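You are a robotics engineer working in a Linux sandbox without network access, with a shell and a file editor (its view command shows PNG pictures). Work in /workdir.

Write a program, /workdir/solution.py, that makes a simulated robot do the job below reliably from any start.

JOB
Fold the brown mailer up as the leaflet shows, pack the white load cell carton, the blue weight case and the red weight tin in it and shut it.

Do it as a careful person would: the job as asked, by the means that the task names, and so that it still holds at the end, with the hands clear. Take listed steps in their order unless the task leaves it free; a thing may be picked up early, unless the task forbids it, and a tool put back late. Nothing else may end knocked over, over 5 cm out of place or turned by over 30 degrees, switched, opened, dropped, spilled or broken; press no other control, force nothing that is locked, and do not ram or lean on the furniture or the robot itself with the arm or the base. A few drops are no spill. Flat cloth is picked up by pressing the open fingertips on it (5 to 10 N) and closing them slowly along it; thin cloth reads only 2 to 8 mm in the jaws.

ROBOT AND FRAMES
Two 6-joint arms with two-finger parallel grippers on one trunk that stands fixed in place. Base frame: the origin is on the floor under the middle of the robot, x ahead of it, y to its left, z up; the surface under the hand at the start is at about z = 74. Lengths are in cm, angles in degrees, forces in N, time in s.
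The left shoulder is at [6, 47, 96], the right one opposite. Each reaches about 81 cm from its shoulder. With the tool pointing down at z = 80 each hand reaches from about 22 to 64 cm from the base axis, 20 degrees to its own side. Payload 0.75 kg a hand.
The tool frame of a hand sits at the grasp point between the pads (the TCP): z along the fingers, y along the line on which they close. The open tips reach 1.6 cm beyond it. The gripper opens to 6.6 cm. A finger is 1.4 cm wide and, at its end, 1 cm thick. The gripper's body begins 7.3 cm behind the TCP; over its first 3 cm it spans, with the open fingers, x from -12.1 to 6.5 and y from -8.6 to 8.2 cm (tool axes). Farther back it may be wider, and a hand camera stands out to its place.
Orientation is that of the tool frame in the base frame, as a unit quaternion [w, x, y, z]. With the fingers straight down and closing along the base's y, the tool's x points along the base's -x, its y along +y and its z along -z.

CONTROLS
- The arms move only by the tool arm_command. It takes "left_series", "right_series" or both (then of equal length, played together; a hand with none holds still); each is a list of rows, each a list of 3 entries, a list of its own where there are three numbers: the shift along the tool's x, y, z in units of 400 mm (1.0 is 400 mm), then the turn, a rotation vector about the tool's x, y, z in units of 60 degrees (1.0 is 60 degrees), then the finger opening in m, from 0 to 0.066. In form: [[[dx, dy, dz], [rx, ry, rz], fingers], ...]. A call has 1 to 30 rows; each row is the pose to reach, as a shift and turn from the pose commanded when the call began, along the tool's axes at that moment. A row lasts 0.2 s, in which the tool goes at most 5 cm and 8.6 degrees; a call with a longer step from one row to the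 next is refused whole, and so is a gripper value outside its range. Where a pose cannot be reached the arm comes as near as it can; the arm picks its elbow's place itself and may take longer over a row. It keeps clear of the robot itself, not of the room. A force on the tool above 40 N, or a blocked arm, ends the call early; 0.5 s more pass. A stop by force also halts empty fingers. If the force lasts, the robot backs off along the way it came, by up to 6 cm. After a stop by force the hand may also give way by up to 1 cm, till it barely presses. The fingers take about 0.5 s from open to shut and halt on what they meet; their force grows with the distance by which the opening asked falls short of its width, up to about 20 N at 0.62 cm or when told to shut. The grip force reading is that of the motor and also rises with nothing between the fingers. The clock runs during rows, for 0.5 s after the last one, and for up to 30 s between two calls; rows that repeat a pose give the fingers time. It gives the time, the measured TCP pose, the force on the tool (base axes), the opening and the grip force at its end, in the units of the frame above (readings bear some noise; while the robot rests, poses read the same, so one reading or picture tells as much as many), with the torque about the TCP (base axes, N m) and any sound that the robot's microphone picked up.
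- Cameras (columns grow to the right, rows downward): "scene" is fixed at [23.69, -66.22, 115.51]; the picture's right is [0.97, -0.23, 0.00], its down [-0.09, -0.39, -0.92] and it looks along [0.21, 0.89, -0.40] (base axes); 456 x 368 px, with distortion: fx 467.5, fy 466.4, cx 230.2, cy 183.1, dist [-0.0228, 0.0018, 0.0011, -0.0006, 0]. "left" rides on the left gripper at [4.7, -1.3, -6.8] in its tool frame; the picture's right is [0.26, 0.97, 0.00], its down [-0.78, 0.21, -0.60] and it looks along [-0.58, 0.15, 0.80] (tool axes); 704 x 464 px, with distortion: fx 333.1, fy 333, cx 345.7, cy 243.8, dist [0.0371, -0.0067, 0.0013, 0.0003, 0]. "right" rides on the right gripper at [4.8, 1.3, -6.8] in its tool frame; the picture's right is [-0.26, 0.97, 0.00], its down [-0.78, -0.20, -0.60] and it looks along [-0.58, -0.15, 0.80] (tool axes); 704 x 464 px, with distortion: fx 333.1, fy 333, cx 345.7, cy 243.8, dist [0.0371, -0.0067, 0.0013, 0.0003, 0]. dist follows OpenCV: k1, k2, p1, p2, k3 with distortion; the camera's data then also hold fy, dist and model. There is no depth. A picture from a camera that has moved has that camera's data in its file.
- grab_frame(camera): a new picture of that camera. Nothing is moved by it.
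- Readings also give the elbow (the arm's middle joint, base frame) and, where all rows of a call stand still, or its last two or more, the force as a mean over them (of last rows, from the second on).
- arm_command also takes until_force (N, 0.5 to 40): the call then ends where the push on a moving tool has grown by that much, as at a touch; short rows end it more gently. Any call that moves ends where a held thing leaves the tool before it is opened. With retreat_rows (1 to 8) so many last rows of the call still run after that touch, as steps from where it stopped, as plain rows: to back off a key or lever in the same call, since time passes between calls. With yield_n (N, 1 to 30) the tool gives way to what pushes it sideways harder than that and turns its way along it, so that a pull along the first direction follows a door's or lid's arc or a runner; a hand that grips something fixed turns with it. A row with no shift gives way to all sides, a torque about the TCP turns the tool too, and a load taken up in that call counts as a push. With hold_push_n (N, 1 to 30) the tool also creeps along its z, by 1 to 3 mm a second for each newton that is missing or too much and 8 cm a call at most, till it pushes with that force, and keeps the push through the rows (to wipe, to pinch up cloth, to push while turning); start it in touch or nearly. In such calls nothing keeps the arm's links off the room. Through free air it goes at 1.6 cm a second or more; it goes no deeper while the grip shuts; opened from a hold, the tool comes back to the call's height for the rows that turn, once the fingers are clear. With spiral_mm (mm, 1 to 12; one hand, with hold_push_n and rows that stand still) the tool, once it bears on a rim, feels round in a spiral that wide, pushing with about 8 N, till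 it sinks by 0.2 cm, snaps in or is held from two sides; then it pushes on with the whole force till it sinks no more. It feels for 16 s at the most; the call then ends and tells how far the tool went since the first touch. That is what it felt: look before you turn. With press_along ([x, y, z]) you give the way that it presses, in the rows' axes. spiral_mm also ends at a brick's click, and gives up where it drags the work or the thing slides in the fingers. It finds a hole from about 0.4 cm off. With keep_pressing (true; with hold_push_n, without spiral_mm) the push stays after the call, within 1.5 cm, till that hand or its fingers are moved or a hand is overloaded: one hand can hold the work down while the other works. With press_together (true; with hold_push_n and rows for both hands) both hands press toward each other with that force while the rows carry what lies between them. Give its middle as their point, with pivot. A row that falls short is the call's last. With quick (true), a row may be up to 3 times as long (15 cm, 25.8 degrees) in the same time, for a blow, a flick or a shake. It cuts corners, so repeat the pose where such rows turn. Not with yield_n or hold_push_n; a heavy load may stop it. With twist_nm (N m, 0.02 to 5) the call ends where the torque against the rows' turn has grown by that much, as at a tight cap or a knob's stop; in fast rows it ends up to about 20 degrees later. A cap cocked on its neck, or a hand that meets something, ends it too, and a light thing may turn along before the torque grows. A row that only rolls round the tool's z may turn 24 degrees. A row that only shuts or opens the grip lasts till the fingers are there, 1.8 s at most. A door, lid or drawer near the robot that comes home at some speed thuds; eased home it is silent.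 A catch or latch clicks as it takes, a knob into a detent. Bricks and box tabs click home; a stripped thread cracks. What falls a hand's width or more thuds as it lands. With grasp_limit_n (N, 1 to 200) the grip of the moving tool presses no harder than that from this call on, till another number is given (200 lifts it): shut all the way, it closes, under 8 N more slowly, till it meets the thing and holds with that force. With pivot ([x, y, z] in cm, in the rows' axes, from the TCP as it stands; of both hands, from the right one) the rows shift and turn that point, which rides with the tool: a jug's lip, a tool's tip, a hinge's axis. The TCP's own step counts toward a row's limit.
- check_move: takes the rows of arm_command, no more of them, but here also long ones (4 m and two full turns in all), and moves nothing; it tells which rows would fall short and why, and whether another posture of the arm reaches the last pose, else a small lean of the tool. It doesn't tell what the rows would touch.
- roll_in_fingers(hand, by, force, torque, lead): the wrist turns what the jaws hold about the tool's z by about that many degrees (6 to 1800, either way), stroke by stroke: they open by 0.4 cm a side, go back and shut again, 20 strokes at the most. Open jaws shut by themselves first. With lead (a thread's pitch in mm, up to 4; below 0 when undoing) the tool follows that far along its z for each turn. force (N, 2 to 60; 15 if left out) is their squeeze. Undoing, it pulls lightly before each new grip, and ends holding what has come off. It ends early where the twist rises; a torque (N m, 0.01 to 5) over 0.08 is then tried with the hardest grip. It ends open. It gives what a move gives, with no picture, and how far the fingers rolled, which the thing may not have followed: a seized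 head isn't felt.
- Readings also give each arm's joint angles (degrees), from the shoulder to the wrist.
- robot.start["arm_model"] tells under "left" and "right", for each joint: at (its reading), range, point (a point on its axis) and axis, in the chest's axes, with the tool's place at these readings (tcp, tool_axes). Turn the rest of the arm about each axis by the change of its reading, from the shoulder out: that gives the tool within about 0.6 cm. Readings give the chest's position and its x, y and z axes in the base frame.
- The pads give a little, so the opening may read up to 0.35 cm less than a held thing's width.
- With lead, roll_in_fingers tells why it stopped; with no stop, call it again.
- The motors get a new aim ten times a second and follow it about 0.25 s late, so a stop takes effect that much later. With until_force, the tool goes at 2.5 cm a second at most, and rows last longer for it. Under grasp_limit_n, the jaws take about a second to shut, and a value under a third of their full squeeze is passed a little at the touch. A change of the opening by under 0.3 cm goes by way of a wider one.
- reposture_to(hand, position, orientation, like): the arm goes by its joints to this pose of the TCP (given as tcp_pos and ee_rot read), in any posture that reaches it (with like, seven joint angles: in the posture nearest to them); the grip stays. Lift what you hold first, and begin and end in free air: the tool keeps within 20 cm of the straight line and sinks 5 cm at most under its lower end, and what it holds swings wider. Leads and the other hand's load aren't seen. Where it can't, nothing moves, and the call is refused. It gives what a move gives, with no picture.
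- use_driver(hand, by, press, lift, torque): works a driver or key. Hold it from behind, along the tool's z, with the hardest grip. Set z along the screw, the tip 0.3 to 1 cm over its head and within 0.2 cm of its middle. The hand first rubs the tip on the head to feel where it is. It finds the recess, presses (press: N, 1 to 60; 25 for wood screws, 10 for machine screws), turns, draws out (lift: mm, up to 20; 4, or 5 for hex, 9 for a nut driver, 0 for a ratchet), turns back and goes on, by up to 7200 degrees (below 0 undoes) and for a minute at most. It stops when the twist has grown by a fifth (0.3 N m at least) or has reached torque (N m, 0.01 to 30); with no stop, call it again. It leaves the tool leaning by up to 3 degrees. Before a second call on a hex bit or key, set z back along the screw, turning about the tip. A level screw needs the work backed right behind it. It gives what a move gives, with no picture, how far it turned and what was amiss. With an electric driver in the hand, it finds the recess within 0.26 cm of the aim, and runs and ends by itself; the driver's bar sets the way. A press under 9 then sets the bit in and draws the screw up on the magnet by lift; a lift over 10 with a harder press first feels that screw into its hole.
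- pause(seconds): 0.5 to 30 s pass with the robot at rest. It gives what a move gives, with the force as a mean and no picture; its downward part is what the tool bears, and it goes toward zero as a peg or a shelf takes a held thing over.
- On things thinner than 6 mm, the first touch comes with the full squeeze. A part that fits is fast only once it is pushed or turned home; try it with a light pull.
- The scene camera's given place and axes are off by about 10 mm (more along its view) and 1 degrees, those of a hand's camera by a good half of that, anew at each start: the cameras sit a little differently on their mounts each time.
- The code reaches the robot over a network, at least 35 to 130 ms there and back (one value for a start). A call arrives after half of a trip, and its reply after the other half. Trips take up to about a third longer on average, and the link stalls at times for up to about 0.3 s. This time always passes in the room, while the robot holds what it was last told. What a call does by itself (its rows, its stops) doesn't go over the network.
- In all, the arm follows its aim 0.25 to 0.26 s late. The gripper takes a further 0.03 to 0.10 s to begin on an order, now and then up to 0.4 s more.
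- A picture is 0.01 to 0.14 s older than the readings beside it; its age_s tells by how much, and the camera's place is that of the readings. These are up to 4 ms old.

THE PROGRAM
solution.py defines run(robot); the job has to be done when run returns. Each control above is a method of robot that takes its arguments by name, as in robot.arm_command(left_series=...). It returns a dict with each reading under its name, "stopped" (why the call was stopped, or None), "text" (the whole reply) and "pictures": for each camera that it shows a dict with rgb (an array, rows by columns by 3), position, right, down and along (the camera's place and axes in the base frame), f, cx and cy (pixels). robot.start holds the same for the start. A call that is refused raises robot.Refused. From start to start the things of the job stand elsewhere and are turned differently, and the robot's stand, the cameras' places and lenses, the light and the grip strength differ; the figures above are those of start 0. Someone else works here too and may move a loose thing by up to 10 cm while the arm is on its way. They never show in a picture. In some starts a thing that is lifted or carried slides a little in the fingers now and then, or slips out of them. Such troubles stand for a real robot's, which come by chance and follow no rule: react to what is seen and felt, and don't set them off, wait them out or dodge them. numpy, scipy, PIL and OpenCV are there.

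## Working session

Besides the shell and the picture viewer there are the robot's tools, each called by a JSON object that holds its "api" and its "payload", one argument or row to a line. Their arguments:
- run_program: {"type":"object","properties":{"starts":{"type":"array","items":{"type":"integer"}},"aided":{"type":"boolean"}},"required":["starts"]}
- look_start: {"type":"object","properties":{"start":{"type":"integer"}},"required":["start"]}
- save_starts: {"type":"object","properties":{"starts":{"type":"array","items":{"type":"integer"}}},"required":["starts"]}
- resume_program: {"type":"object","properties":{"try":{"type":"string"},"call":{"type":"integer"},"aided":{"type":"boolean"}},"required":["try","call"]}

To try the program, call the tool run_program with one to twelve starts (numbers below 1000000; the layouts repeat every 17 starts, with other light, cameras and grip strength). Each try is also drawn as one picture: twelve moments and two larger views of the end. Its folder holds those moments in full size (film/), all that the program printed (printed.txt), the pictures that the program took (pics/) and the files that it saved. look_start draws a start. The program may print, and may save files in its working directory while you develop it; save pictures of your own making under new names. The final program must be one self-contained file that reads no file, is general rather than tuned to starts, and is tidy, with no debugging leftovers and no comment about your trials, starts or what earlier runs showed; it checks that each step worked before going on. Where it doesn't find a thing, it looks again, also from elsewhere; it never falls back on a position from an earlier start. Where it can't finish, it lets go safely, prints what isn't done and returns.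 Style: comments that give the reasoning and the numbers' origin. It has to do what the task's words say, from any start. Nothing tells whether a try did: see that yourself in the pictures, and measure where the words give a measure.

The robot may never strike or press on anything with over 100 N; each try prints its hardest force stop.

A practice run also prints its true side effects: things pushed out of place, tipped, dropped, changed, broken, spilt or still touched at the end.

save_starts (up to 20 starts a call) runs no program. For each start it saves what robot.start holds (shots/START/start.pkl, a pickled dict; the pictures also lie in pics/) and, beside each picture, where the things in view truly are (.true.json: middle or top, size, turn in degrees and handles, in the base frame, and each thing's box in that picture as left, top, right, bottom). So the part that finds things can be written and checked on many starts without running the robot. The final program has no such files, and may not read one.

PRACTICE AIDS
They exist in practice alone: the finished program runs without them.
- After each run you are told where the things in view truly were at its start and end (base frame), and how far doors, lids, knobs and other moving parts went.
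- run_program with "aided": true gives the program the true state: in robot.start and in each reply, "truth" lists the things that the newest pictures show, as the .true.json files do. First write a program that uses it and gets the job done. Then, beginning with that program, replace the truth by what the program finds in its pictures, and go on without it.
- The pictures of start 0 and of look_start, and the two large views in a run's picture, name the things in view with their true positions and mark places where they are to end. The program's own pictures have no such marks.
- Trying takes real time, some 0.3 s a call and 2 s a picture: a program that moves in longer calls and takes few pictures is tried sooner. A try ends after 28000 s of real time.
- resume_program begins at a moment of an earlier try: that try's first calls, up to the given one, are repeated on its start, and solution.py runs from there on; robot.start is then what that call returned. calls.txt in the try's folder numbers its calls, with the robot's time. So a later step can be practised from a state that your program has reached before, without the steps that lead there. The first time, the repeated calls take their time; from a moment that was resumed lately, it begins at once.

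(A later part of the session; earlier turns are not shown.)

{"api": "run_program", "payload": {
  "starts": [109,110,111,112,113,114,115,116,117,118]
}}

```text
start 109: the program ran to its end; ended at 1675 s after 634 calls; force stops 0; side effects: none; picture: runs/070_start109/film.png
truly, at the start (base frame, cm): brown mailer middle [35.1, 13.4, 74.1], turned -73.0 degrees; white load cell carton middle [52.7, -11.6, 74.8], turned -56.0 degrees; brown mailer inside top [35.5, 13.5, 74.3], turned -73.0 degrees; blue weight case middle [42.5, -13.5, 74.8], turned -100.0 degrees; red weight tin middle [32.3, -15.6, 74.8], turned 47.0 degrees; brown mailer back wall middle [43.3, 16.0, 74.1], turned to -0.0 degrees (shut 90.0, open 0.0); brown mailer left back ear middle [39.8, 26.4, 74.1], turned to 0.0 degrees (shut 90.0, open 0.0); brown mailer left outer wall middle [31.6, 24.6, 74.1], turned to -0.0 degrees (shut 90.0, open 0.0); brown mailer left wall top middle [30.6, 27.7, 74.1], turned to 0.0 degrees (shut 90.0, open 0.0); brown mailer lid middle [51.3, 18.5, 74.1], turned to -0.0 degrees (shut 90.0, open 0.0); brown mailer front wall middle [27.0, 10.9, 74.1], turned to 0.0 degrees (shut 90.0, open 0.0); brown mailer left lid wing middle [48.4, 27.9, 74.1], turned to 0.0 degrees (shut 90.0, open 0.0); brown mailer left front ear middle [23.8, 21.4, 74.1], turned to -0.0 degrees (shut 90.0, open 0.0); brown mailer left inner wall middle [29.7, 30.7, 74.1], turned to 0.0 degrees (shut 90.0, open 0.0); brown mailer right back ear middle [46.4, 5.5, 74.1], turned to 0.0 degrees (shut 90.0, open 0.0); brown mailer right outer wall middle [38.6, 2.2, 74.1], turned to -0.0 degrees (shut 90.0, open 0.0)
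truly, at the end (base frame, cm): brown mailer middle [36.1, 2.5, 74.1], turned -85.0 degrees; blue spacer middle [36.5, -37.5, 74.6], turned -95.0 degrees; bar load cell middle [29.0, -33.5, 76.5], turned -90.0 degrees; balance base middle [36.5, -57.0, 76.8], turned -90.0 degrees; thumb nut middle [44.0, -37.0, 74.7], turned 0.0 degrees; blue spacer middle [36.5, -29.0, 74.6], turned -86.0 degrees; pan pad middle [51.5, -41.5, 74.9], turned -90.0 degrees; pan pad middle [52.1, -46.5, 74.9], turned -90.0 degrees; pan pad middle [51.5, -51.5, 74.9], turned -90.0 degrees; thumb nut middle [44.0, -29.0, 74.7], turned 0.0 degrees; bubble level middle [51.5, -35.5, 74.8], turned -90.0 degrees; pan pad middle [52.1, -56.5, 74.9], turned -90.0 degrees; overload stop middle [51.5, -29.0, 74.6], turned -90.0 degrees; display module middle [52.0, -64.8, 75.1], turned -90.0 degrees; brown mailer left wall top middle [35.4, 11.0, 80.0], turned to 86.6 degrees (shut 90.0, open 0.0); brown mailer left outer wall middle [35.4, 11.4, 77.1], turned to 89.5 degrees (shut 90.0, open 0.0)
truly, parts that move: brown mailer back wall turns from 90 (shut) to 0 (open) degrees: -0 at the start, -0.1 to 161.5 on the way, 89 at the end; brown mailer left back ear turns from 90 (shut) to 0 (open) degrees: 0 at the start, -78.9 to 149 on the way, 89.5 at the end; brown mailer left outer wall turns from 90 (shut) to 0 (open) degrees: -0 at the start, -0.1 to 90.4 on the way, 89.5 at the end; brown mailer left wall top turns from 90 (shut) to 0 (open) degrees: 0 at the start, 0 to 98.8 on the way, 86.6 at the end; brown mailer lid turns from 90 (shut) to 0 (open) degrees: -0 at the start, -90.4 to 93.4 on the way, 93.4 at the end; brown mailer front wall turns from 90 (shut) to 0 (open) degrees: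 0 at the start, 0 to 147 on the way, 86.8 at the end; brown mailer left lid wing turns from 90 (shut) to 0 (open) degrees: 0 at the start, -4.9 to 123.5 on the way, 88.9 at the end; brown mailer left front ear turns from 90 (shut) to 0 (open) degrees: -0 at the start, -24.8 to 145.4 on the way, 89.5 at the end
The mailer is folded, packed and shut.

start 110: the program ran to its end; ended at 1543 s after 600 calls; force stops 0; side effects: none; picture: runs/070_start110/film.png
truly, at the start (base frame, cm): brown mailer middle [36.3, 14.8, 74.1], turned -90.0 degrees; white load cell carton middle [52.0, -7.1, 74.8], turned 78.0 degrees; brown mailer inside top [36.7, 14.8, 74.3], turned -90.0 degrees; blue weight case middle [37.6, -11.0, 74.8], turned -64.0 degrees; red weight tin middle [53.2, -17.3, 74.8], turned -48.0 degrees; brown mailer front wall middle [27.7, 14.8, 74.1], turned to -0.0 degrees (shut 90.0, open 0.0); blue spacer middle [41.5, -24.0, 74.6], turned -86.0 degrees; brown mailer right front ear middle [27.8, 3.9, 74.1], turned to -0.0 degrees (shut 90.0, open 0.0); brown mailer right outer wall middle [36.2, 3.0, 74.1], turned to -0.0 degrees (shut 90.0, open 0.0); brown mailer back wall middle [44.8, 14.8, 74.1], turned to -0.0 degrees (shut 90.0, open 0.0); bar load cell middle [34.0, -28.5, 76.5], turned -90.0 degrees; brown mailer left front ear middle [27.9, 25.8, 74.1], turned to -0.0 degrees (shut 90.0, open 0.0); brown mailer left outer wall middle [36.3, 26.6, 74.1], turned to -0.0 degrees (shut 90.0, open 0.0); brown mailer right wall top middle [36.2, -0.2, 74.1], turned to 0.0 degrees (shut 90.0, open 0.0); thumb nut middle [49.0, -24.0, 74.7], turned 0.0 degrees; brown mailer right back ear middle [44.6, 3.8, 74.1],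 turned to 0.0 degrees (shut 90.0, open 0.0)
truly, at the end (base frame, cm): brown mailer middle [35.9, 2.3, 74.1], turned -85.0 degrees; balance base middle [41.5, -52.0, 76.8], turned -90.0 degrees; blue spacer middle [41.5, -32.5, 74.6], turned -95.0 degrees; bar load cell middle [34.0, -28.5, 76.5], turned -90.0 degrees; thumb nut middle [49.0, -32.0, 74.7], turned 0.0 degrees; pan pad middle [56.5, -46.5, 74.9], turned -90.0 degrees; blue spacer middle [41.5, -24.0, 74.6], turned -86.0 degrees; pan pad middle [57.1, -41.5, 74.9], turned -90.0 degrees; pan pad middle [57.1, -51.5, 74.9], turned -90.0 degrees; pan pad middle [56.5, -36.5, 74.9], turned -90.0 degrees; thumb nut middle [49.0, -24.0, 74.7], turned 0.0 degrees; bubble level middle [56.5, -30.5, 74.8], turned -90.0 degrees; display module middle [57.0, -59.8, 75.1], turned -90.0 degrees; pan carrier middle [37.5, -74.5, 74.8], turned -85.0 degrees; brown mailer left wall top middle [35.1, 10.8, 80.0], turned to 83.5 degrees (shut 90.0, open 0.0); overload stop middle [56.5, -24.0, 74.6], turned -90.0 degrees
truly, parts that move: brown mailer front wall turns from 90 (shut) to 0 (open) degrees: -0 at the start, -0 to 146.7 on the way, 87.5 at the end; brown mailer right front ear turns from 90 (shut) to 0 (open) degrees: -0 at the start, -24 to 149 on the way, 89.5 at the end; brown mailer right outer wall turns from 90 (shut) to 0 (open) degrees: -0 at the start, -0 to 90.5 on the way, 89.5 at the end; brown mailer back wall turns from 90 (shut) to 0 (open) degrees: -0 at the start, -0.1 to 161.5 on the way, 88.2 at the end; brown mailer left front ear turns from 90 (shut) to 0 (open) degrees: -0 at the start, -24 to 147.9 on the way, 89.5 at the end; brown mailer left outer wall turns from 90 (shut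) to 0 (open) degrees: -0 at the start, -0 to 90.5 on the way, 89.5 at the end; brown mailer right wall top turns from 90 (shut) to 0 (open) degrees: 0 at the start, 0 to 98.7 on the way, 82.5 at the end; brown mailer right back ear turns from 90 (shut) to 0 (open) degrees: 0 at the start, -78.8 to 147.5 on the way, 89.5 at the end
The mailer is folded, packed and shut.

start 111: the program ran to its end; ended at 1478 s after 584 calls; force stops 0; side effects: none; picture: runs/070_start111/film.png
truly, at the start (base frame, cm): brown mailer middle [38.0, 18.9, 74.1], turned -76.0 degrees; white load cell carton middle [56.6, -9.0, 74.8], turned -165.0 degrees; brown mailer inside top [38.4, 19.0, 74.3], turned -76.0 degrees; blue weight case middle [31.1, -8.8, 74.8], turned 108.0 degrees; red weight tin middle [48.3, -20.7, 74.8], turned -133.0 degrees; brown mailer front wall middle [29.8, 16.9, 74.1], turned to 0.0 degrees (shut 90.0, open 0.0); brown mailer back wall middle [46.4, 20.9, 74.1], turned to -0.0 degrees (shut 90.0, open 0.0); brown mailer right outer wall middle [40.8, 7.4, 74.1], turned to -0.0 degrees (shut 90.0, open 0.0); brown mailer left outer wall middle [35.3, 30.3, 74.1], turned to -0.0 degrees (shut 90.0, open 0.0); brown mailer right front ear middle [32.4, 6.2, 74.1], turned to -0.0 degrees (shut 90.0, open 0.0); brown mailer left front ear middle [27.3, 27.6, 74.1], turned to -0.0 degrees (shut 90.0, open 0.0); brown mailer right back ear middle [48.8, 10.2, 74.1], turned to 0.0 degrees (shut 90.0, open 0.0); brown mailer left back ear middle [43.6, 31.5, 74.1], turned to 0.0 degrees (shut 90.0, open 0.0); brown mailer right wall top middle [41.6, 4.3, 74.1], turned to 0.0 degrees (shut 90.0, open 0.0); brown mailer left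 wall top middle [34.5, 33.4, 74.1], turned to 0.0 degrees (shut 90.0, open 0.0); brown mailer lid middle [54.5, 22.8, 74.1], turned to -0.0 degrees (shut 90.0, open 0.0)
truly, at the end (base frame, cm): brown mailer middle [35.5, 2.6, 74.1], turned -81.0 degrees; blue spacer middle [36.5, -37.5, 74.6], turned -95.0 degrees; balance base middle [36.5, -57.0, 76.8], turned -90.0 degrees; bar load cell middle [29.0, -33.5, 76.5], turned -90.0 degrees; thumb nut middle [44.0, -37.0, 74.7], turned 0.0 degrees; blue spacer middle [36.5, -29.0, 74.6], turned -86.0 degrees; pan pad middle [51.5, -41.5, 74.9], turned -90.0 degrees; pan pad middle [52.1, -46.5, 74.9], turned -90.0 degrees; pan pad middle [51.5, -51.5, 74.9], turned -90.0 degrees; thumb nut middle [44.0, -29.0, 74.7], turned 0.0 degrees; bubble level middle [51.5, -35.5, 74.8], turned -90.0 degrees; pan pad middle [52.1, -56.5, 74.9], turned -90.0 degrees; overload stop middle [51.5, -29.0, 74.6], turned -90.0 degrees; display module middle [52.0, -64.8, 75.1], turned -90.0 degrees; brown mailer left wall top middle [34.2, 11.1, 80.0], turned to 85.0 degrees (shut 90.0, open 0.0); brown mailer left outer wall middle [34.1, 11.4, 77.1], turned to 89.5 degrees (shut 90.0, open 0.0)
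truly, parts that move: brown mailer front wall turns from 90 (shut) to 0 (open) degrees: 0 at the start, 0 to 145 on the way, 86.5 at the end; brown mailer back wall turns from 90 (shut) to 0 (open) degrees: -0 at the start, -0.1 to 160.5 on the way, 88.9 at the end; brown mailer right outer wall turns from 90 (shut) to 0 (open) degrees: -0 at the start, -0 to 90.4 on the way, 89.5 at the end; brown mailer left outer wall turns from 90 (shut) to 0 (open) degrees: -0 at the start, -0 to 90.5 on the way, 89.5 at the end; brown mailer right front ear turns from 90 (shut) to 0 (open) degrees: -0 at the start, -19.5 to 147.4 on the way, 89.5 at the end; brown mailer left front ear turns from 90 (shut) to 0 (open) degrees: -0 at the start, -19.5 to 151.7 on the way, 89.5 at the end; brown mailer right back ear turns from 90 (shut) to 0 (open) degrees: 0 at the start, -77.1 to 150.8 on the way, 89.5 at the end; brown mailer left back ear turns from 90 (shut) to 0 (open) degrees: 0 at the start, -77.1 to 149.1 on the way, 89.5 at the end
The mailer is folded, packed and shut.

start 112: the program ran to its end; ended at 1635 s after 657 calls; force stops 0; side effects: none; picture: runs/070_start112/film.png
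truly, at the start (base frame, cm): brown mailer middle [39.3, 18.3, 74.1], turned -147.0 degrees; white load cell carton middle [56.7, -13.1, 74.8], turned -17.0 degrees; brown mailer inside top [39.5, 18.0, 74.3], turned -147.0 degrees; blue weight case middle [43.9, -14.2, 74.8], turned -169.0 degrees; red weight tin middle [35.3, -10.7, 74.8], turned -28.0 degrees; brown mailer right lid wing middle [40.4, -1.3, 74.1], turned to 0.0 degrees (shut 90.0, open 0.0); brown mailer front wall middle [34.7, 25.5, 74.1], turned to 0.0 degrees (shut 90.0, open 0.0); brown mailer right back ear middle [34.7, 5.3, 74.1], turned to 0.0 degrees (shut 90.0, open 0.0); brown mailer right outer wall middle [29.5, 11.9, 74.1], turned to -0.0 degrees (shut 90.0, open 0.0); brown mailer back wall middle [44.0, 11.1, 74.1], turned to -0.0 degrees (shut 90.0, open 0.0); brown mailer right front ear middle [25.5, 19.4, 74.1], turned to -0.0 degrees (shut 90.0, open 0.0); brown mailer left outer wall middle [49.2, 24.7, 74.1], turned to -0.0 degrees (shut 90.0, open 0.0); brown mailer left front ear middle [43.9, 31.4, 74.1], turned to -0.0 degrees (shut 90.0, open 0.0); brown mailer right wall top middle [26.7, 10.1, 74.1], turned to 0.0 degrees (shut 90.0, open 0.0); blue spacer middle [36.5, -29.0, 74.6], turned -86.0 degrees; brown mailer lid middle [48.6, 4.1, 74.1], turned to -0.0 degrees (shut 90.0, open 0.0)
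truly, at the end (base frame, cm): blue spacer middle [36.5, -37.5, 74.6], turned -95.0 degrees; bar load cell middle [29.0, -33.5, 76.5], turned -90.0 degrees; balance base middle [36.5, -57.0, 76.8], turned -90.0 degrees; thumb nut middle [44.0, -37.0, 74.7], turned 0.0 degrees; blue spacer middle [36.5, -29.0, 74.6], turned -86.0 degrees; pan pad middle [51.5, -41.5, 74.9], turned -90.0 degrees; pan pad middle [52.1, -46.5, 74.9], turned -90.0 degrees; pan pad middle [51.5, -51.5, 74.9], turned -90.0 degrees; thumb nut middle [44.0, -29.0, 74.7], turned 0.0 degrees; bubble level middle [51.5, -35.5, 74.8], turned -90.0 degrees; pan pad middle [52.1, -56.5, 74.9], turned -90.0 degrees; overload stop middle [51.5, -29.0, 74.6], turned -90.0 degrees; display module middle [52.0, -64.8, 75.1], turned -90.0 degrees; brown mailer left wall top middle [34.2, 11.0, 80.0], turned to 90.0 degrees (shut 90.0, open 0.0); brown mailer left outer wall middle [34.2, 11.4, 77.1], turned to 89.5 degrees (shut 90.0, open 0.0); brown mailer left inner wall middle [34.2, 10.6, 77.1], turned to 89.3 degrees (shut 90.0, open 0.0)
truly, parts that move: brown mailer right lid wing turns from 90 (shut) to 0 (open) degrees: 0 at the start, -0.1 to 122.3 on the way, 88.9 at the end; brown mailer front wall turns from 90 (shut) to 0 (open) degrees: 0 at the start, 0 to 145.7 on the way, 87.6 at the end; brown mailer right back ear turns from 90 (shut) to 0 (open) degrees: 0 at the start, -78.4 to 148.8 on the way, 89.5 at the end; brown mailer right outer wall turns from 90 (shut) to 0 (open) degrees: -0 at the start, -0 to 90.4 on the way, 89.5 at the end; brown mailer back wall turns from 90 (shut) to 0 (open) degrees: -0 at the start, -0.1 to 160.9 on the way, 89.4 at the end; brown mailer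 right front ear turns from 90 (shut) to 0 (open) degrees: -0 at the start, -21.3 to 152.3 on the way, 89.5 at the end; brown mailer left outer wall turns from 90 (shut) to 0 (open) degrees: -0 at the start, -0 to 90.4 on the way, 89.5 at the end; brown mailer left front ear turns from 90 (shut) to 0 (open) degrees: -0 at the start, -21.3 to 148.7 on the way, 89.5 at the end
The mailer is folded, packed and shut.

start 113: the program ran to its end; ended at 210 s after 93 calls; force stops 0; side effects: none; picture: runs/070_start113/film.png
truly, at the start (base frame, cm): brown mailer middle [33.1, 29.1, 74.1], turned -66.0 degrees; white load cell carton middle [32.6, 1.2, 74.8], turned 22.0 degrees; brown mailer inside top [33.5, 29.3, 74.3], turned -66.0 degrees; blue weight case middle [56.2, 10.6, 74.8], turned -21.0 degrees; red weight tin middle [43.2, -10.6, 74.8], turned 70.0 degrees; brown mailer left back ear middle [36.4, 42.6, 74.1], turned to 0.0 degrees (shut 90.0, open 0.0); brown mailer left lid wing middle [44.8, 45.0, 74.1], turned to 0.0 degrees (shut 90.0, open 0.0); brown mailer right front ear middle [29.9, 15.7, 74.1], turned to -0.0 degrees (shut 90.0, open 0.0); brown mailer back wall middle [41.0, 32.6, 74.1], turned to -0.0 degrees (shut 90.0, open 0.0); brown mailer left outer wall middle [28.4, 39.9, 74.1], turned to -0.0 degrees (shut 90.0, open 0.0); brown mailer left wall top middle [27.1, 42.8, 74.1], turned to 0.0 degrees (shut 90.0, open 0.0); brown mailer lid middle [48.7, 35.9, 74.1], turned to -0.0 degrees (shut 90.0, open 0.0); brown mailer right inner wall middle [40.5, 12.5, 74.1], turned to 0.0 degrees (shut 90.0, open 0.0); brown mailer left inner wall middle [25.8, 45.7, 74.1], turned to 0.0 degrees (shut 90.0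, open 0.0); brown mailer right wall top middle [39.2, 15.4, 74.1], turned to 0.0 degrees (shut 90.0, open 0.0); blue spacer middle [36.5, -19.0, 74.6], turned -86.0 degrees
truly, at the end (base frame, cm): brown mailer middle [33.1, 29.1, 74.1], turned -66.0 degrees; white load cell carton middle [32.6, 1.2, 74.8], turned 22.0 degrees; brown mailer inside top [33.5, 29.3, 74.3], turned -66.0 degrees; blue weight case middle [56.2, 10.6, 74.8], turned -21.0 degrees; red weight tin middle [43.2, -10.6, 74.8], turned 70.0 degrees; balance base middle [36.5, -47.0, 76.8], turned -90.0 degrees; brown mailer left back ear middle [36.4, 42.6, 74.1], turned to 0.0 degrees (shut 90.0, open 0.0); brown mailer left wall top middle [27.1, 42.8, 74.1], turned to 0.0 degrees (shut 90.0, open 0.0); brown mailer left outer wall middle [28.4, 39.9, 74.1], turned to -0.0 degrees (shut 90.0, open 0.0); brown mailer left inner wall middle [25.8, 45.7, 74.1], turned to 0.0 degrees (shut 90.0, open 0.0); brown mailer left lid wing middle [44.8, 45.0, 74.1], turned to 0.0 degrees (shut 90.0, open 0.0); brown mailer back wall middle [41.0, 32.6, 74.1], turned to -0.0 degrees (shut 90.0, open 0.0); brown mailer left front ear middle [21.0, 35.8, 74.1], turned to -0.0 degrees (shut 90.0, open 0.0); brown mailer lid middle [48.7, 35.9, 74.1], turned to -0.0 degrees (shut 90.0, open 0.0); blue spacer middle [36.5, -27.5, 74.6], turned -95.0 degrees; pan pad middle [51.5, -41.5, 74.9], turned -90.0 degrees
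truly, parts that move: brown mailer left back ear turns from 90 (shut) to 0 (open) degrees: 0 at the start, 0 to 0 on the way, 0 at the end; brown mailer left lid wing turns from 90 (shut) to 0 (open) degrees: 0 at the start, 0 to 0 on the way, 0 at the end; brown mailer right front ear turns from 90 (shut) to 0 (open) degrees: -0 at the start, -0 to -0 on the way, -0 at the end; brown mailer back wall turns from 90 (shut) to 0 (open) degrees: -0 at the start, -0 to -0 on the way, -0 at the end; brown mailer left outer wall turns from 90 (shut) to 0 (open) degrees: -0 at the start, -0 to -0 on the way, -0 at the end; brown mailer left wall top turns from 90 (shut) to 0 (open) degrees: 0 at the start, 0 to 0 on the way, 0 at the end; brown mailer lid turns from 90 (shut) to 0 (open) degrees: -0 at the start, -0 to -0 on the way, -0 at the end; brown mailer right inner wall turns from 90 (shut) to 0 (open) degrees: 0 at the start, 0 to 0 on the way, 0 at the end
While trying to move the white load cell carton aside: the white load cell carton has moved.
While trying to move the white load cell carton aside: the white load cell carton has moved.
While trying to move the white load cell carton aside: the white load cell carton has moved.
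While trying to move the white load cell carton aside: the white load cell carton has moved.
While trying to move the white load cell carton aside: the white load cell carton has moved.
Stopped: could not move the white load cell carton aside. Not done: clear the table, place the blank, calibrate, raise the back wall, raise the front wall, fold the ears in, lock the side walls, move the box, pack the three things, crease the lid's flaps, get the wings in, shut the lid.

start 114: the program ran to its end; ended at 1560 s after 608 calls; force stops 0; side effects: none; picture: runs/070_start114/film.png
truly, at the start (base frame, cm): brown mailer middle [35.0, 32.6, 74.1], turned -122.0 degrees; white load cell carton middle [47.3, -9.5, 74.8], turned 36.0 degrees; brown mailer inside top [35.4, 32.4, 74.3], turned -122.0 degrees; blue weight case middle [28.9, -9.1, 74.8], turned 147.0 degrees; red weight tin middle [37.0, 0.9, 74.8], turned -141.0 degrees; blue spacer middle [36.5, -19.0, 74.6], turned -86.0 degrees; thumb nut middle [44.0, -19.0, 74.7], turned 0.0 degrees; brown mailer left back ear middle [48.0, 37.4, 74.1], turned to 0.0 degrees (shut 90.0, open 0.0); brown mailer back wall middle [42.3, 28.0, 74.1], turned to -0.0 degrees (shut 90.0, open 0.0); brown mailer left outer wall middle [41.3, 42.5, 74.1], turned to -0.0 degrees (shut 90.0, open 0.0); brown mailer left lid wing middle [54.7, 31.8, 74.1], turned to 0.0 degrees (shut 90.0, open 0.0); brown mailer left wall top middle [43.0, 45.3, 74.1], turned to 0.0 degrees (shut 90.0, open 0.0); bar load cell middle [29.0, -23.5, 76.5], turned -90.0 degrees; brown mailer lid middle [49.4, 23.6, 74.1], turned to -0.0 degrees (shut 90.0, open 0.0); brown mailer right lid wing middle [44.2, 15.2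, 74.1], turned to 0.0 degrees (shut 90.0, open 0.0); brown mailer left inner wall middle [44.7, 48.0, 74.1], turned to 0.0 degrees (shut 90.0, open 0.0)
truly, at the end (base frame, cm): brown mailer middle [35.5, 2.6, 74.1], turned -83.0 degrees; balance base middle [36.5, -47.0, 76.8], turned -90.0 degrees; pan pad middle [51.5, -41.5, 74.9], turned -90.0 degrees; pan pad middle [52.1, -46.5, 74.9], turned -90.0 degrees; blue spacer middle [36.5, -27.5, 74.6], turned -95.0 degrees; display module middle [52.0, -54.8, 75.1], turned -90.0 degrees; pan pad middle [52.1, -36.5, 74.9], turned -90.0 degrees; thumb nut middle [44.0, -27.0, 74.7], turned 0.0 degrees; bar load cell middle [29.0, -23.5, 76.5], turned -90.0 degrees; pan pad middle [51.5, -31.5, 74.9], turned -90.0 degrees; pan carrier middle [32.5, -69.5, 74.8], turned -85.0 degrees; blue spacer middle [36.5, -19.0, 74.6], turned -86.0 degrees; bubble level middle [51.5, -25.5, 74.8], turned -90.0 degrees; thumb nut middle [44.0, -19.0, 74.7], turned 0.0 degrees; round pan middle [49.0, -70.5, 75.3], turned 0.0 degrees; brown mailer left wall top middle [34.4, 11.1, 80.0], turned to 89.3 degrees (shut 90.0, open 0.0)
truly, parts that move: brown mailer left back ear turns from 90 (shut) to 0 (open) degrees: 0 at the start, -78.2 to 152.3 on the way, 89.5 at the end; brown mailer back wall turns from 90 (shut) to 0 (open) degrees: -0 at the start, -0.1 to 160.9 on the way, 91.1 at the end; brown mailer left outer wall turns from 90 (shut) to 0 (open) degrees: -0 at the start, -0 to 90.5 on the way, 89.5 at the end; brown mailer left lid wing turns from 90 (shut) to 0 (open) degrees: 0 at the start, -4.5 to 118.6 on the way, 88.9 at the end; brown mailer left wall top turns from 90 (shut) to 0 (open) degrees: 0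 at the start, 0 to 99.1 on the way, 89.3 at the end; brown mailer lid turns from 90 (shut) to 0 (open) degrees: -0 at the start, -90.5 to 91.4 on the way, 91.3 at the end; brown mailer right lid wing turns from 90 (shut) to 0 (open) degrees: 0 at the start, 0 to 120.1 on the way, 88.9 at the end; brown mailer left inner wall turns from 90 (shut) to 0 (open) degrees: 0 at the start, -0.1 to 110.4 on the way, 90 at the end
The mailer is folded, packed and shut.

start 115: the program ran to its end; ended at 1524 s after 600 calls; force stops 0; side effects: none; picture: runs/070_start115/film.png
truly, at the start (base frame, cm): brown mailer middle [32.3, 15.8, 74.1], turned -80.0 degrees; white load cell carton middle [53.3, -16.2, 74.8], turned -30.0 degrees; brown mailer inside top [32.7, 15.9, 74.3], turned -80.0 degrees; blue weight case middle [35.6, -15.3, 74.8], turned 76.0 degrees; red weight tin middle [42.3, -7.5, 74.8], turned 23.0 degrees; brown mailer right inner wall middle [35.5, -2.1, 74.1], turned to 0.0 degrees (shut 90.0, open 0.0); brown mailer right wall top middle [35.0, 1.1, 74.1], turned to 0.0 degrees (shut 90.0, open 0.0); brown mailer right outer wall middle [34.4, 4.2, 74.1], turned to -0.0 degrees (shut 90.0, open 0.0); brown mailer right front ear middle [26.0, 3.5, 74.1], turned to -0.0 degrees (shut 90.0, open 0.0); brown mailer right back ear middle [42.6, 6.5, 74.1], turned to 0.0 degrees (shut 90.0, open 0.0); blue spacer middle [36.5, -29.0, 74.6], turned -86.0 degrees; thumb nut middle [44.0, -29.0, 74.7], turned 0.0 degrees; brown mailer front wall middle [23.9, 14.3, 74.1], turned to 0.0 degrees (shut 90.0, open 0.0); brown mailer back wall middle [40.8, 17.3, 74.1], turned to -0.0 degrees (shut 90.0, open 0.0); brown mailer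 left outer wall middle [30.3, 27.4, 74.1], turned to -0.0 degrees (shut 90.0, open 0.0); bar load cell middle [29.0, -33.5, 76.5], turned -90.0 degrees
truly, at the end (base frame, cm): blue spacer middle [36.5, -37.5, 74.6], turned -95.0 degrees; bar load cell middle [29.0, -33.5, 76.5], turned -90.0 degrees; balance base middle [36.5, -57.0, 76.8], turned -90.0 degrees; thumb nut middle [44.0, -37.0, 74.7], turned 0.0 degrees; blue spacer middle [36.5, -29.0, 74.6], turned -86.0 degrees; pan pad middle [51.5, -41.5, 74.9], turned -90.0 degrees; pan pad middle [52.1, -46.5, 74.9], turned -90.0 degrees; pan pad middle [51.5, -51.5, 74.9], turned -90.0 degrees; thumb nut middle [44.0, -29.0, 74.7], turned 0.0 degrees; bubble level middle [51.5, -35.5, 74.8], turned -90.0 degrees; pan pad middle [52.1, -56.5, 74.9], turned -90.0 degrees; overload stop middle [51.5, -29.0, 74.6], turned -90.0 degrees; display module middle [52.0, -64.8, 75.1], turned -90.0 degrees; brown mailer left wall top middle [34.4, 11.2, 80.0], turned to 85.2 degrees (shut 90.0, open 0.0); brown mailer left outer wall middle [34.4, 11.5, 77.1], turned to 89.5 degrees (shut 90.0, open 0.0); brown mailer left inner wall middle [34.5, 10.8, 77.2], turned to 94.0 degrees (shut 90.0, open 0.0)
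truly, parts that move: brown mailer right inner wall turns from 90 (shut) to 0 (open) degrees: 0 at the start, 0 to 110.2 on the way, 94.2 at the end; brown mailer right wall top turns from 90 (shut) to 0 (open) degrees: 0 at the start, 0 to 98.3 on the way, 85.1 at the end; brown mailer right outer wall turns from 90 (shut) to 0 (open) degrees: -0 at the start, -0 to 90.5 on the way, 89.5 at the end; brown mailer right front ear turns from 90 (shut) to 0 (open) degrees: -0 at the start, -14.5 to 149.9 on the way, 89.5 at the end; brown mailer right back ear turns from 90 (shut) to 0 (open) degrees: 0 at the start, -78.8 to 149.4 on the way, 89.5 at the end; brown mailer front wall turns from 90 (shut) to 0 (open) degrees: 0 at the start, 0 to 143.4 on the way, 85.7 at the end; brown mailer back wall turns from 90 (shut) to 0 (open) degrees: -0 at the start, -0.1 to 161.5 on the way, 88.6 at the end; brown mailer left outer wall turns from 90 (shut) to 0 (open) degrees: -0 at the start, -0.1 to 90.5 on the way, 89.5 at the end
The mailer is folded, packed and shut.

start 116: the program ran to its end; ended at 1622 s after 613 calls; force stops 0; side effects: none; picture: runs/070_start116/film.png
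truly, at the start (base frame, cm): brown mailer middle [30.6, 17.7, 74.1], turned -86.0 degrees; white load cell carton middle [55.1, -3.9, 74.8], turned -58.0 degrees; brown mailer inside top [31.0, 17.7, 74.3], turned -86.0 degrees; blue weight case middle [28.2, -13.3, 74.8], turned 74.0 degrees; red weight tin middle [47.9, -16.9, 74.8], turned -40.0 degrees; brown mailer right inner wall middle [31.9, -0.5, 74.1], turned to 0.0 degrees (shut 90.0, open 0.0); brown mailer right wall top middle [31.7, 2.7, 74.1], turned to 0.0 degrees (shut 90.0, open 0.0); thumb nut middle [44.0, -29.0, 74.7], turned 0.0 degrees; blue spacer middle [36.5, -29.0, 74.6], turned -86.0 degrees; brown mailer right back ear middle [39.8, 7.3, 74.1], turned to 0.0 degrees (shut 90.0, open 0.0); brown mailer right outer wall middle [31.4, 5.9, 74.1], turned to -0.0 degrees (shut 90.0, open 0.0); overload stop middle [51.5, -29.0, 74.6], turned -90.0 degrees; brown mailer right lid wing middle [48.3, 9.1, 74.1], turned to 0.0 degrees (shut 90.0, open 0.0); bar load cell middle [29.0, -33.5, 76.5], turned -90.0 degrees; brown mailer left back ear middle [38.1, 29.2, 74.1], turned to 0.0 degrees (shut 90.0, open 0.0); brown mailer back wall middle [39.1, 18.3, 74.1], turned to -0.0 degrees (shut 90.0, open 0.0)
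truly, at the end (base frame, cm): brown mailer middle [35.4, 3.0, 74.1], turned -85.0 degrees; blue spacer middle [36.5, -37.5, 74.6], turned -95.0 degrees; bar load cell middle [29.0, -33.5, 76.5], turned -90.0 degrees; balance base middle [36.5, -57.0, 76.8], turned -90.0 degrees; thumb nut middle [44.0, -37.0, 74.7], turned 0.0 degrees; blue spacer middle [36.5, -29.0, 74.6], turned -86.0 degrees; pan pad middle [51.5, -41.5, 74.9], turned -90.0 degrees; pan pad middle [52.1, -46.5, 74.9], turned -90.0 degrees; pan pad middle [51.5, -51.5, 74.9], turned -90.0 degrees; thumb nut middle [44.0, -29.0, 74.7], turned 0.0 degrees; bubble level middle [51.5, -35.5, 74.8], turned -90.0 degrees; pan pad middle [52.1, -56.5, 74.9], turned -90.0 degrees; overload stop middle [51.5, -29.0, 74.6], turned -90.0 degrees; display module middle [52.0, -64.8, 75.1], turned -90.0 degrees; brown mailer left wall top middle [34.6, 11.5, 80.0], turned to 84.5 degrees (shut 90.0, open 0.0); brown mailer left outer wall middle [34.6, 11.8, 77.1], turned to 89.5 degrees (shut 90.0, open 0.0)
truly, parts that move: brown mailer right inner wall turns from 90 (shut) to 0 (open) degrees: 0 at the start, -0.1 to 110.8 on the way, 93.4 at the end; brown mailer right wall top turns from 90 (shut) to 0 (open) degrees: 0 at the start, 0 to 98.6 on the way, 85.9 at the end; brown mailer right back ear turns from 90 (shut) to 0 (open) degrees: 0 at the start, -78.9 to 149.9 on the way, 89.5 at the end; brown mailer right outer wall turns from 90 (shut) to 0 (open) degrees: -0 at the start, -0.1 to 90.4 on the way, 89.5 at the end; brown mailer right lid wing turns from 90 (shut) to 0 (open) degrees: 0 at the start, -1 to 120 on the way, 88.9 at the end; brown mailer left back ear turns from 90 (shut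) to 0 (open) degrees: 0 at the start, -78.9 to 149.7 on the way, 89.5 at the end; brown mailer back wall turns from 90 (shut) to 0 (open) degrees: -0 at the start, -0.1 to 161.2 on the way, 89.2 at the end; brown mailer left outer wall turns from 90 (shut) to 0 (open) degrees: -0 at the start, -0.1 to 90.5 on the way, 89.5 at the end
The mailer is folded, packed and shut.

start 117: the program ran to its end; ended at 1525 s after 611 calls; force stops 0; side effects: none; picture: runs/070_start117/film.png
truly, at the start (base frame, cm): brown mailer middle [33.2, 19.7, 74.1], turned -59.0 degrees; white load cell carton middle [45.0, -20.4, 74.8], turned -95.0 degrees; brown mailer inside top [33.6, 19.9, 74.3], turned -59.0 degrees; blue weight case middle [35.8, -12.8, 74.8], turned -155.0 degrees; red weight tin middle [28.2, -15.9, 74.8], turned 178.0 degrees; blue spacer middle [36.5, -29.0, 74.6], turned -86.0 degrees; thumb nut middle [44.0, -29.0, 74.7], turned 0.0 degrees; brown mailer back wall middle [40.6, 24.1, 74.1], turned to -0.0 degrees (shut 90.0, open 0.0); brown mailer right outer wall middle [39.3, 9.6, 74.1], turned to -0.0 degrees (shut 90.0, open 0.0); brown mailer right back ear middle [46.1, 14.7, 74.1], turned to 0.0 degrees (shut 90.0, open 0.0); bar load cell middle [29.0, -33.5, 76.5], turned -90.0 degrees; overload stop middle [51.5, -29.0, 74.6], turned -90.0 degrees; brown mailer front wall middle [26.0, 15.2, 74.1], turned to 0.0 degrees (shut 90.0, open 0.0); brown mailer right wall top middle [41.0, 6.9, 74.1], turned to 0.0 degrees (shut 90.0, open 0.0); blue spacer middle [36.5, -37.5, 74.6], turned -95.0 degrees; thumb nut middle [44.0, -37.0, 74.7], turned 0.0 degrees
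truly, at the end (base frame, cm): brown mailer middle [35.9, 2.5, 74.1], turned -79.0 degrees; white load cell carton middle [35.5, 6.2, 75.1], turned -167.0 degrees; brown mailer inside top [36.3, 2.6, 74.3], turned -79.0 degrees; blue weight case middle [38.5, 0.3, 75.1], turned -79.0 degrees; red weight tin middle [33.7, -1.0, 75.1], turned -120.0 degrees; blue spacer middle [36.5, -37.5, 74.6], turned -95.0 degrees; balance base middle [36.5, -57.0, 76.8], turned -90.0 degrees; bar load cell middle [29.0, -33.5, 76.5], turned -90.0 degrees; thumb nut middle [44.0, -37.0, 74.7], turned 0.0 degrees; blue spacer middle [36.5, -29.0, 74.6], turned -86.0 degrees; pan pad middle [51.5, -41.5, 74.9], turned -90.0 degrees; pan pad middle [52.1, -46.5, 74.9], turned -90.0 degrees; pan pad middle [51.5, -51.5, 74.9], turned -90.0 degrees; thumb nut middle [44.0, -29.0, 74.7], turned 0.0 degrees; bubble level middle [51.5, -35.5, 74.8], turned -90.0 degrees; pan pad middle [52.1, -56.5, 74.9], turned -90.0 degrees
truly, parts that move: brown mailer back wall turns from 90 (shut) to 0 (open) degrees: -0 at the start, -0.1 to 160.6 on the way, 89.2 at the end; brown mailer right outer wall turns from 90 (shut) to 0 (open) degrees: -0 at the start, -0 to 90.4 on the way, 89.5 at the end; brown mailer right back ear turns from 90 (shut) to 0 (open) degrees: 0 at the start, -77.2 to 149.4 on the way, 89.5 at the end; brown mailer front wall turns from 90 (shut) to 0 (open) degrees: 0 at the start, 0 to 146.6 on the way, 86.7 at the end; brown mailer right wall top turns from 90 (shut) to 0 (open) degrees: 0 at the start, 0 to 98.9 on the way, 85.7 at the end; brown mailer right front ear turns from 90 (shut) to 0 (open) degrees: -0 at the start, -23.8 to 149.3 on the way, 89.5 at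 the end; brown mailer lid turns from 90 (shut) to 0 (open) degrees: -0 at the start, -89 to 93.2 on the way, 93.2 at the end; brown mailer left back ear turns from 90 (shut) to 0 (open) degrees: 0 at the start, -77.2 to 146.1 on the way, 89.5 at the end
While trying to move the white load cell carton aside: the white load cell carton has moved.
While trying to move the white load cell carton aside: the white load cell carton has moved.
The mailer is folded, packed and shut.

start 118: the program ran to its end; ended at 1585 s after 625 calls; force stops 0; side effects: none; picture: runs/070_start118/film.png
truly, at the start (base frame, cm): brown mailer middle [37.3, 21.1, 74.1], turned -69.0 degrees; white load cell carton middle [58.6, -10.7, 74.8], turned 112.0 degrees; brown mailer inside top [37.6, 21.2, 74.3], turned -69.0 degrees; blue weight case middle [34.4, -8.9, 74.8], turned -28.0 degrees; red weight tin middle [42.5, -17.6, 74.8], turned -76.0 degrees; brown mailer front wall middle [29.3, 18.1, 74.1], turned to 0.0 degrees (shut 90.0, open 0.0); brown mailer left outer wall middle [33.1, 32.1, 74.1], turned to -0.0 degrees (shut 90.0, open 0.0); brown mailer left front ear middle [25.5, 28.4, 74.1], turned to -0.0 degrees (shut 90.0, open 0.0); brown mailer back wall middle [45.3, 24.1, 74.1], turned to -0.0 degrees (shut 90.0, open 0.0); brown mailer left wall top middle [32.0, 35.1, 74.1], turned to 0.0 degrees (shut 90.0, open 0.0); brown mailer left back ear middle [41.3, 34.3, 74.1], turned to 0.0 degrees (shut 90.0, open 0.0); brown mailer left inner wall middle [30.9, 38.1, 74.1], turned to 0.0 degrees (shut 90.0, open 0.0); brown mailer right outer wall middle [41.4, 10.1, 74.1], turned to -0.0 degrees (shut 90.0, open 0.0); brown mailer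 right front ear middle [33.2, 7.8, 74.1], turned to -0.0 degrees (shut 90.0, open 0.0); brown mailer right back ear middle [49.0, 13.8, 74.1], turned to 0.0 degrees (shut 90.0, open 0.0); brown mailer lid middle [53.1, 27.0, 74.1], turned to -0.0 degrees (shut 90.0, open 0.0)
truly, at the end (base frame, cm): brown mailer middle [36.3, 2.4, 74.1], turned -78.0 degrees; blue spacer middle [36.5, -37.5, 74.6], turned -95.0 degrees; balance base middle [36.5, -57.0, 76.8], turned -90.0 degrees; bar load cell middle [29.0, -33.5, 76.5], turned -90.0 degrees; thumb nut middle [44.0, -37.0, 74.7], turned 0.0 degrees; blue spacer middle [36.5, -29.0, 74.6], turned -86.0 degrees; pan pad middle [51.5, -41.5, 74.9], turned -90.0 degrees; pan pad middle [52.1, -46.5, 74.9], turned -90.0 degrees; pan pad middle [51.5, -51.5, 74.9], turned -90.0 degrees; thumb nut middle [44.0, -29.0, 74.7], turned 0.0 degrees; bubble level middle [51.5, -35.5, 74.8], turned -90.0 degrees; pan pad middle [52.1, -56.5, 74.9], turned -90.0 degrees; overload stop middle [51.5, -29.0, 74.6], turned -90.0 degrees; display module middle [52.0, -64.8, 75.1], turned -90.0 degrees; brown mailer left wall top middle [34.6, 10.7, 80.0], turned to 83.5 degrees (shut 90.0, open 0.0); balance leaflet middle [70.4, -57.0, 87.3], turned -90.0 degrees
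truly, parts that move: brown mailer front wall turns from 90 (shut) to 0 (open) degrees: 0 at the start, 0 to 146.2 on the way, 84.1 at the end; brown mailer left outer wall turns from 90 (shut) to 0 (open) degrees: -0 at the start, -0.6 to 90.4 on the way, 89.5 at the end; brown mailer left front ear turns from 90 (shut) to 0 (open) degrees: -0 at the start, -22.9 to 148.6 on the way, 89.4 at the end; brown mailer back wall turns from 90 (shut) to 0 (open) degrees: -0 at the start, -0.1 to 160.4 on the way, 89.8 at the end; brown mailer left wall top turns from 90 (shut) to 0 (open) degrees: 0 at the start, 0 to 98.3 on the way, 83.5 at the end; brown mailer left back ear turns from 90 (shut) to 0 (open) degrees: 0 at the start, -76.6 to 148.4 on the way, 89.5 at the end; brown mailer left inner wall turns from 90 (shut) to 0 (open) degrees: 0 at the start, 0 to 110.1 on the way, 95.8 at the end; brown mailer right outer wall turns from 90 (shut) to 0 (open) degrees: -0 at the start, -0 to 90.5 on the way, 89.5 at the end
While trying to move the red weight tin aside: the red weight tin has moved.
The mailer is folded, packed and shut.
```

```bash
cd /workdir; ls; ls runs | tail -15; wc -l src/*.py; cat runs/070_start113/printed.txt | head -50; ls runs/070_start113/pics | head -80
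```

```text
dev
pics
runs
shots
solution.py
src
start0
068_start4
068_start41
068_start45
068_start6
069_start4
070_start109
070_start110
070_start111
070_start112
070_start113
070_start114
070_start115
070_start116
070_start117
070_start118
   112 src/10_maths.py
   223 src/20_arm.py
   105 src/30_mailer.py
   104 src/40_space.py
   394 src/50_vision.py
   126 src/55_table.py
   271 src/60_worker.py
   202 src/70_carry.py
   388 src/80_fold.py
   170 src/85_lid.py
   169 src/90_job.py
  2264 total
While trying to move the white load cell carton aside: the white load cell carton has moved.
While trying to move the white load cell carton aside: the white load cell carton has moved.
While trying to move the white load cell carton aside: the white load cell carton has moved.
While trying to move the white load cell carton aside: the white load cell carton has moved.
While trying to move the white load cell carton aside: the white load cell carton has moved.
Stopped: could not move the white load cell carton aside. Not done: clear the table, place the blank, calibrate, raise the back wall, raise the front wall, fold the ears in, lock the side walls, move the box, pack the three things, crease the lid's flaps, get the wings in, shut the lid.
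000_left.json
000_left.png
000_right.json
000_right.png
000_scene.json
000_scene.png
006_left.json
006_left.png
008_left.json
008_left.png
012_right.json
012_right.png
014_right.json
014_right.png
017_right.json
017_right.png
019_right.json
019_right.png
021_right.json
021_right.png
025_left.json
025_left.png
028_left.json
028_left.png
031_left.json
031_left.png
035_left.json
035_left.png
037_left.json
037_left.png
040_left.json
040_left.png
044_right.json
044_right.png
048_right.json
048_right.png
050_right.json
050_right.png
054_right.json
054_right.png
057_right.json
057_right.png
059_right.json
059_right.png
064_left.json
064_left.png
066_left.json
066_left.png
071_left.json
071_left.png
075_left.json
075_left.png
077_left.json
077_left.png
081_left.json
081_left.png
086_left.json
086_left.png
088_left.json
088_left.png
092_left.json
092_left.png
096_left.json
096_left.png
099_left.json
099_left.png
103_left.json
103_left.png
107_left.json
107_left.png
109_left.json
109_left.png
113_left.json
113_left.png
```

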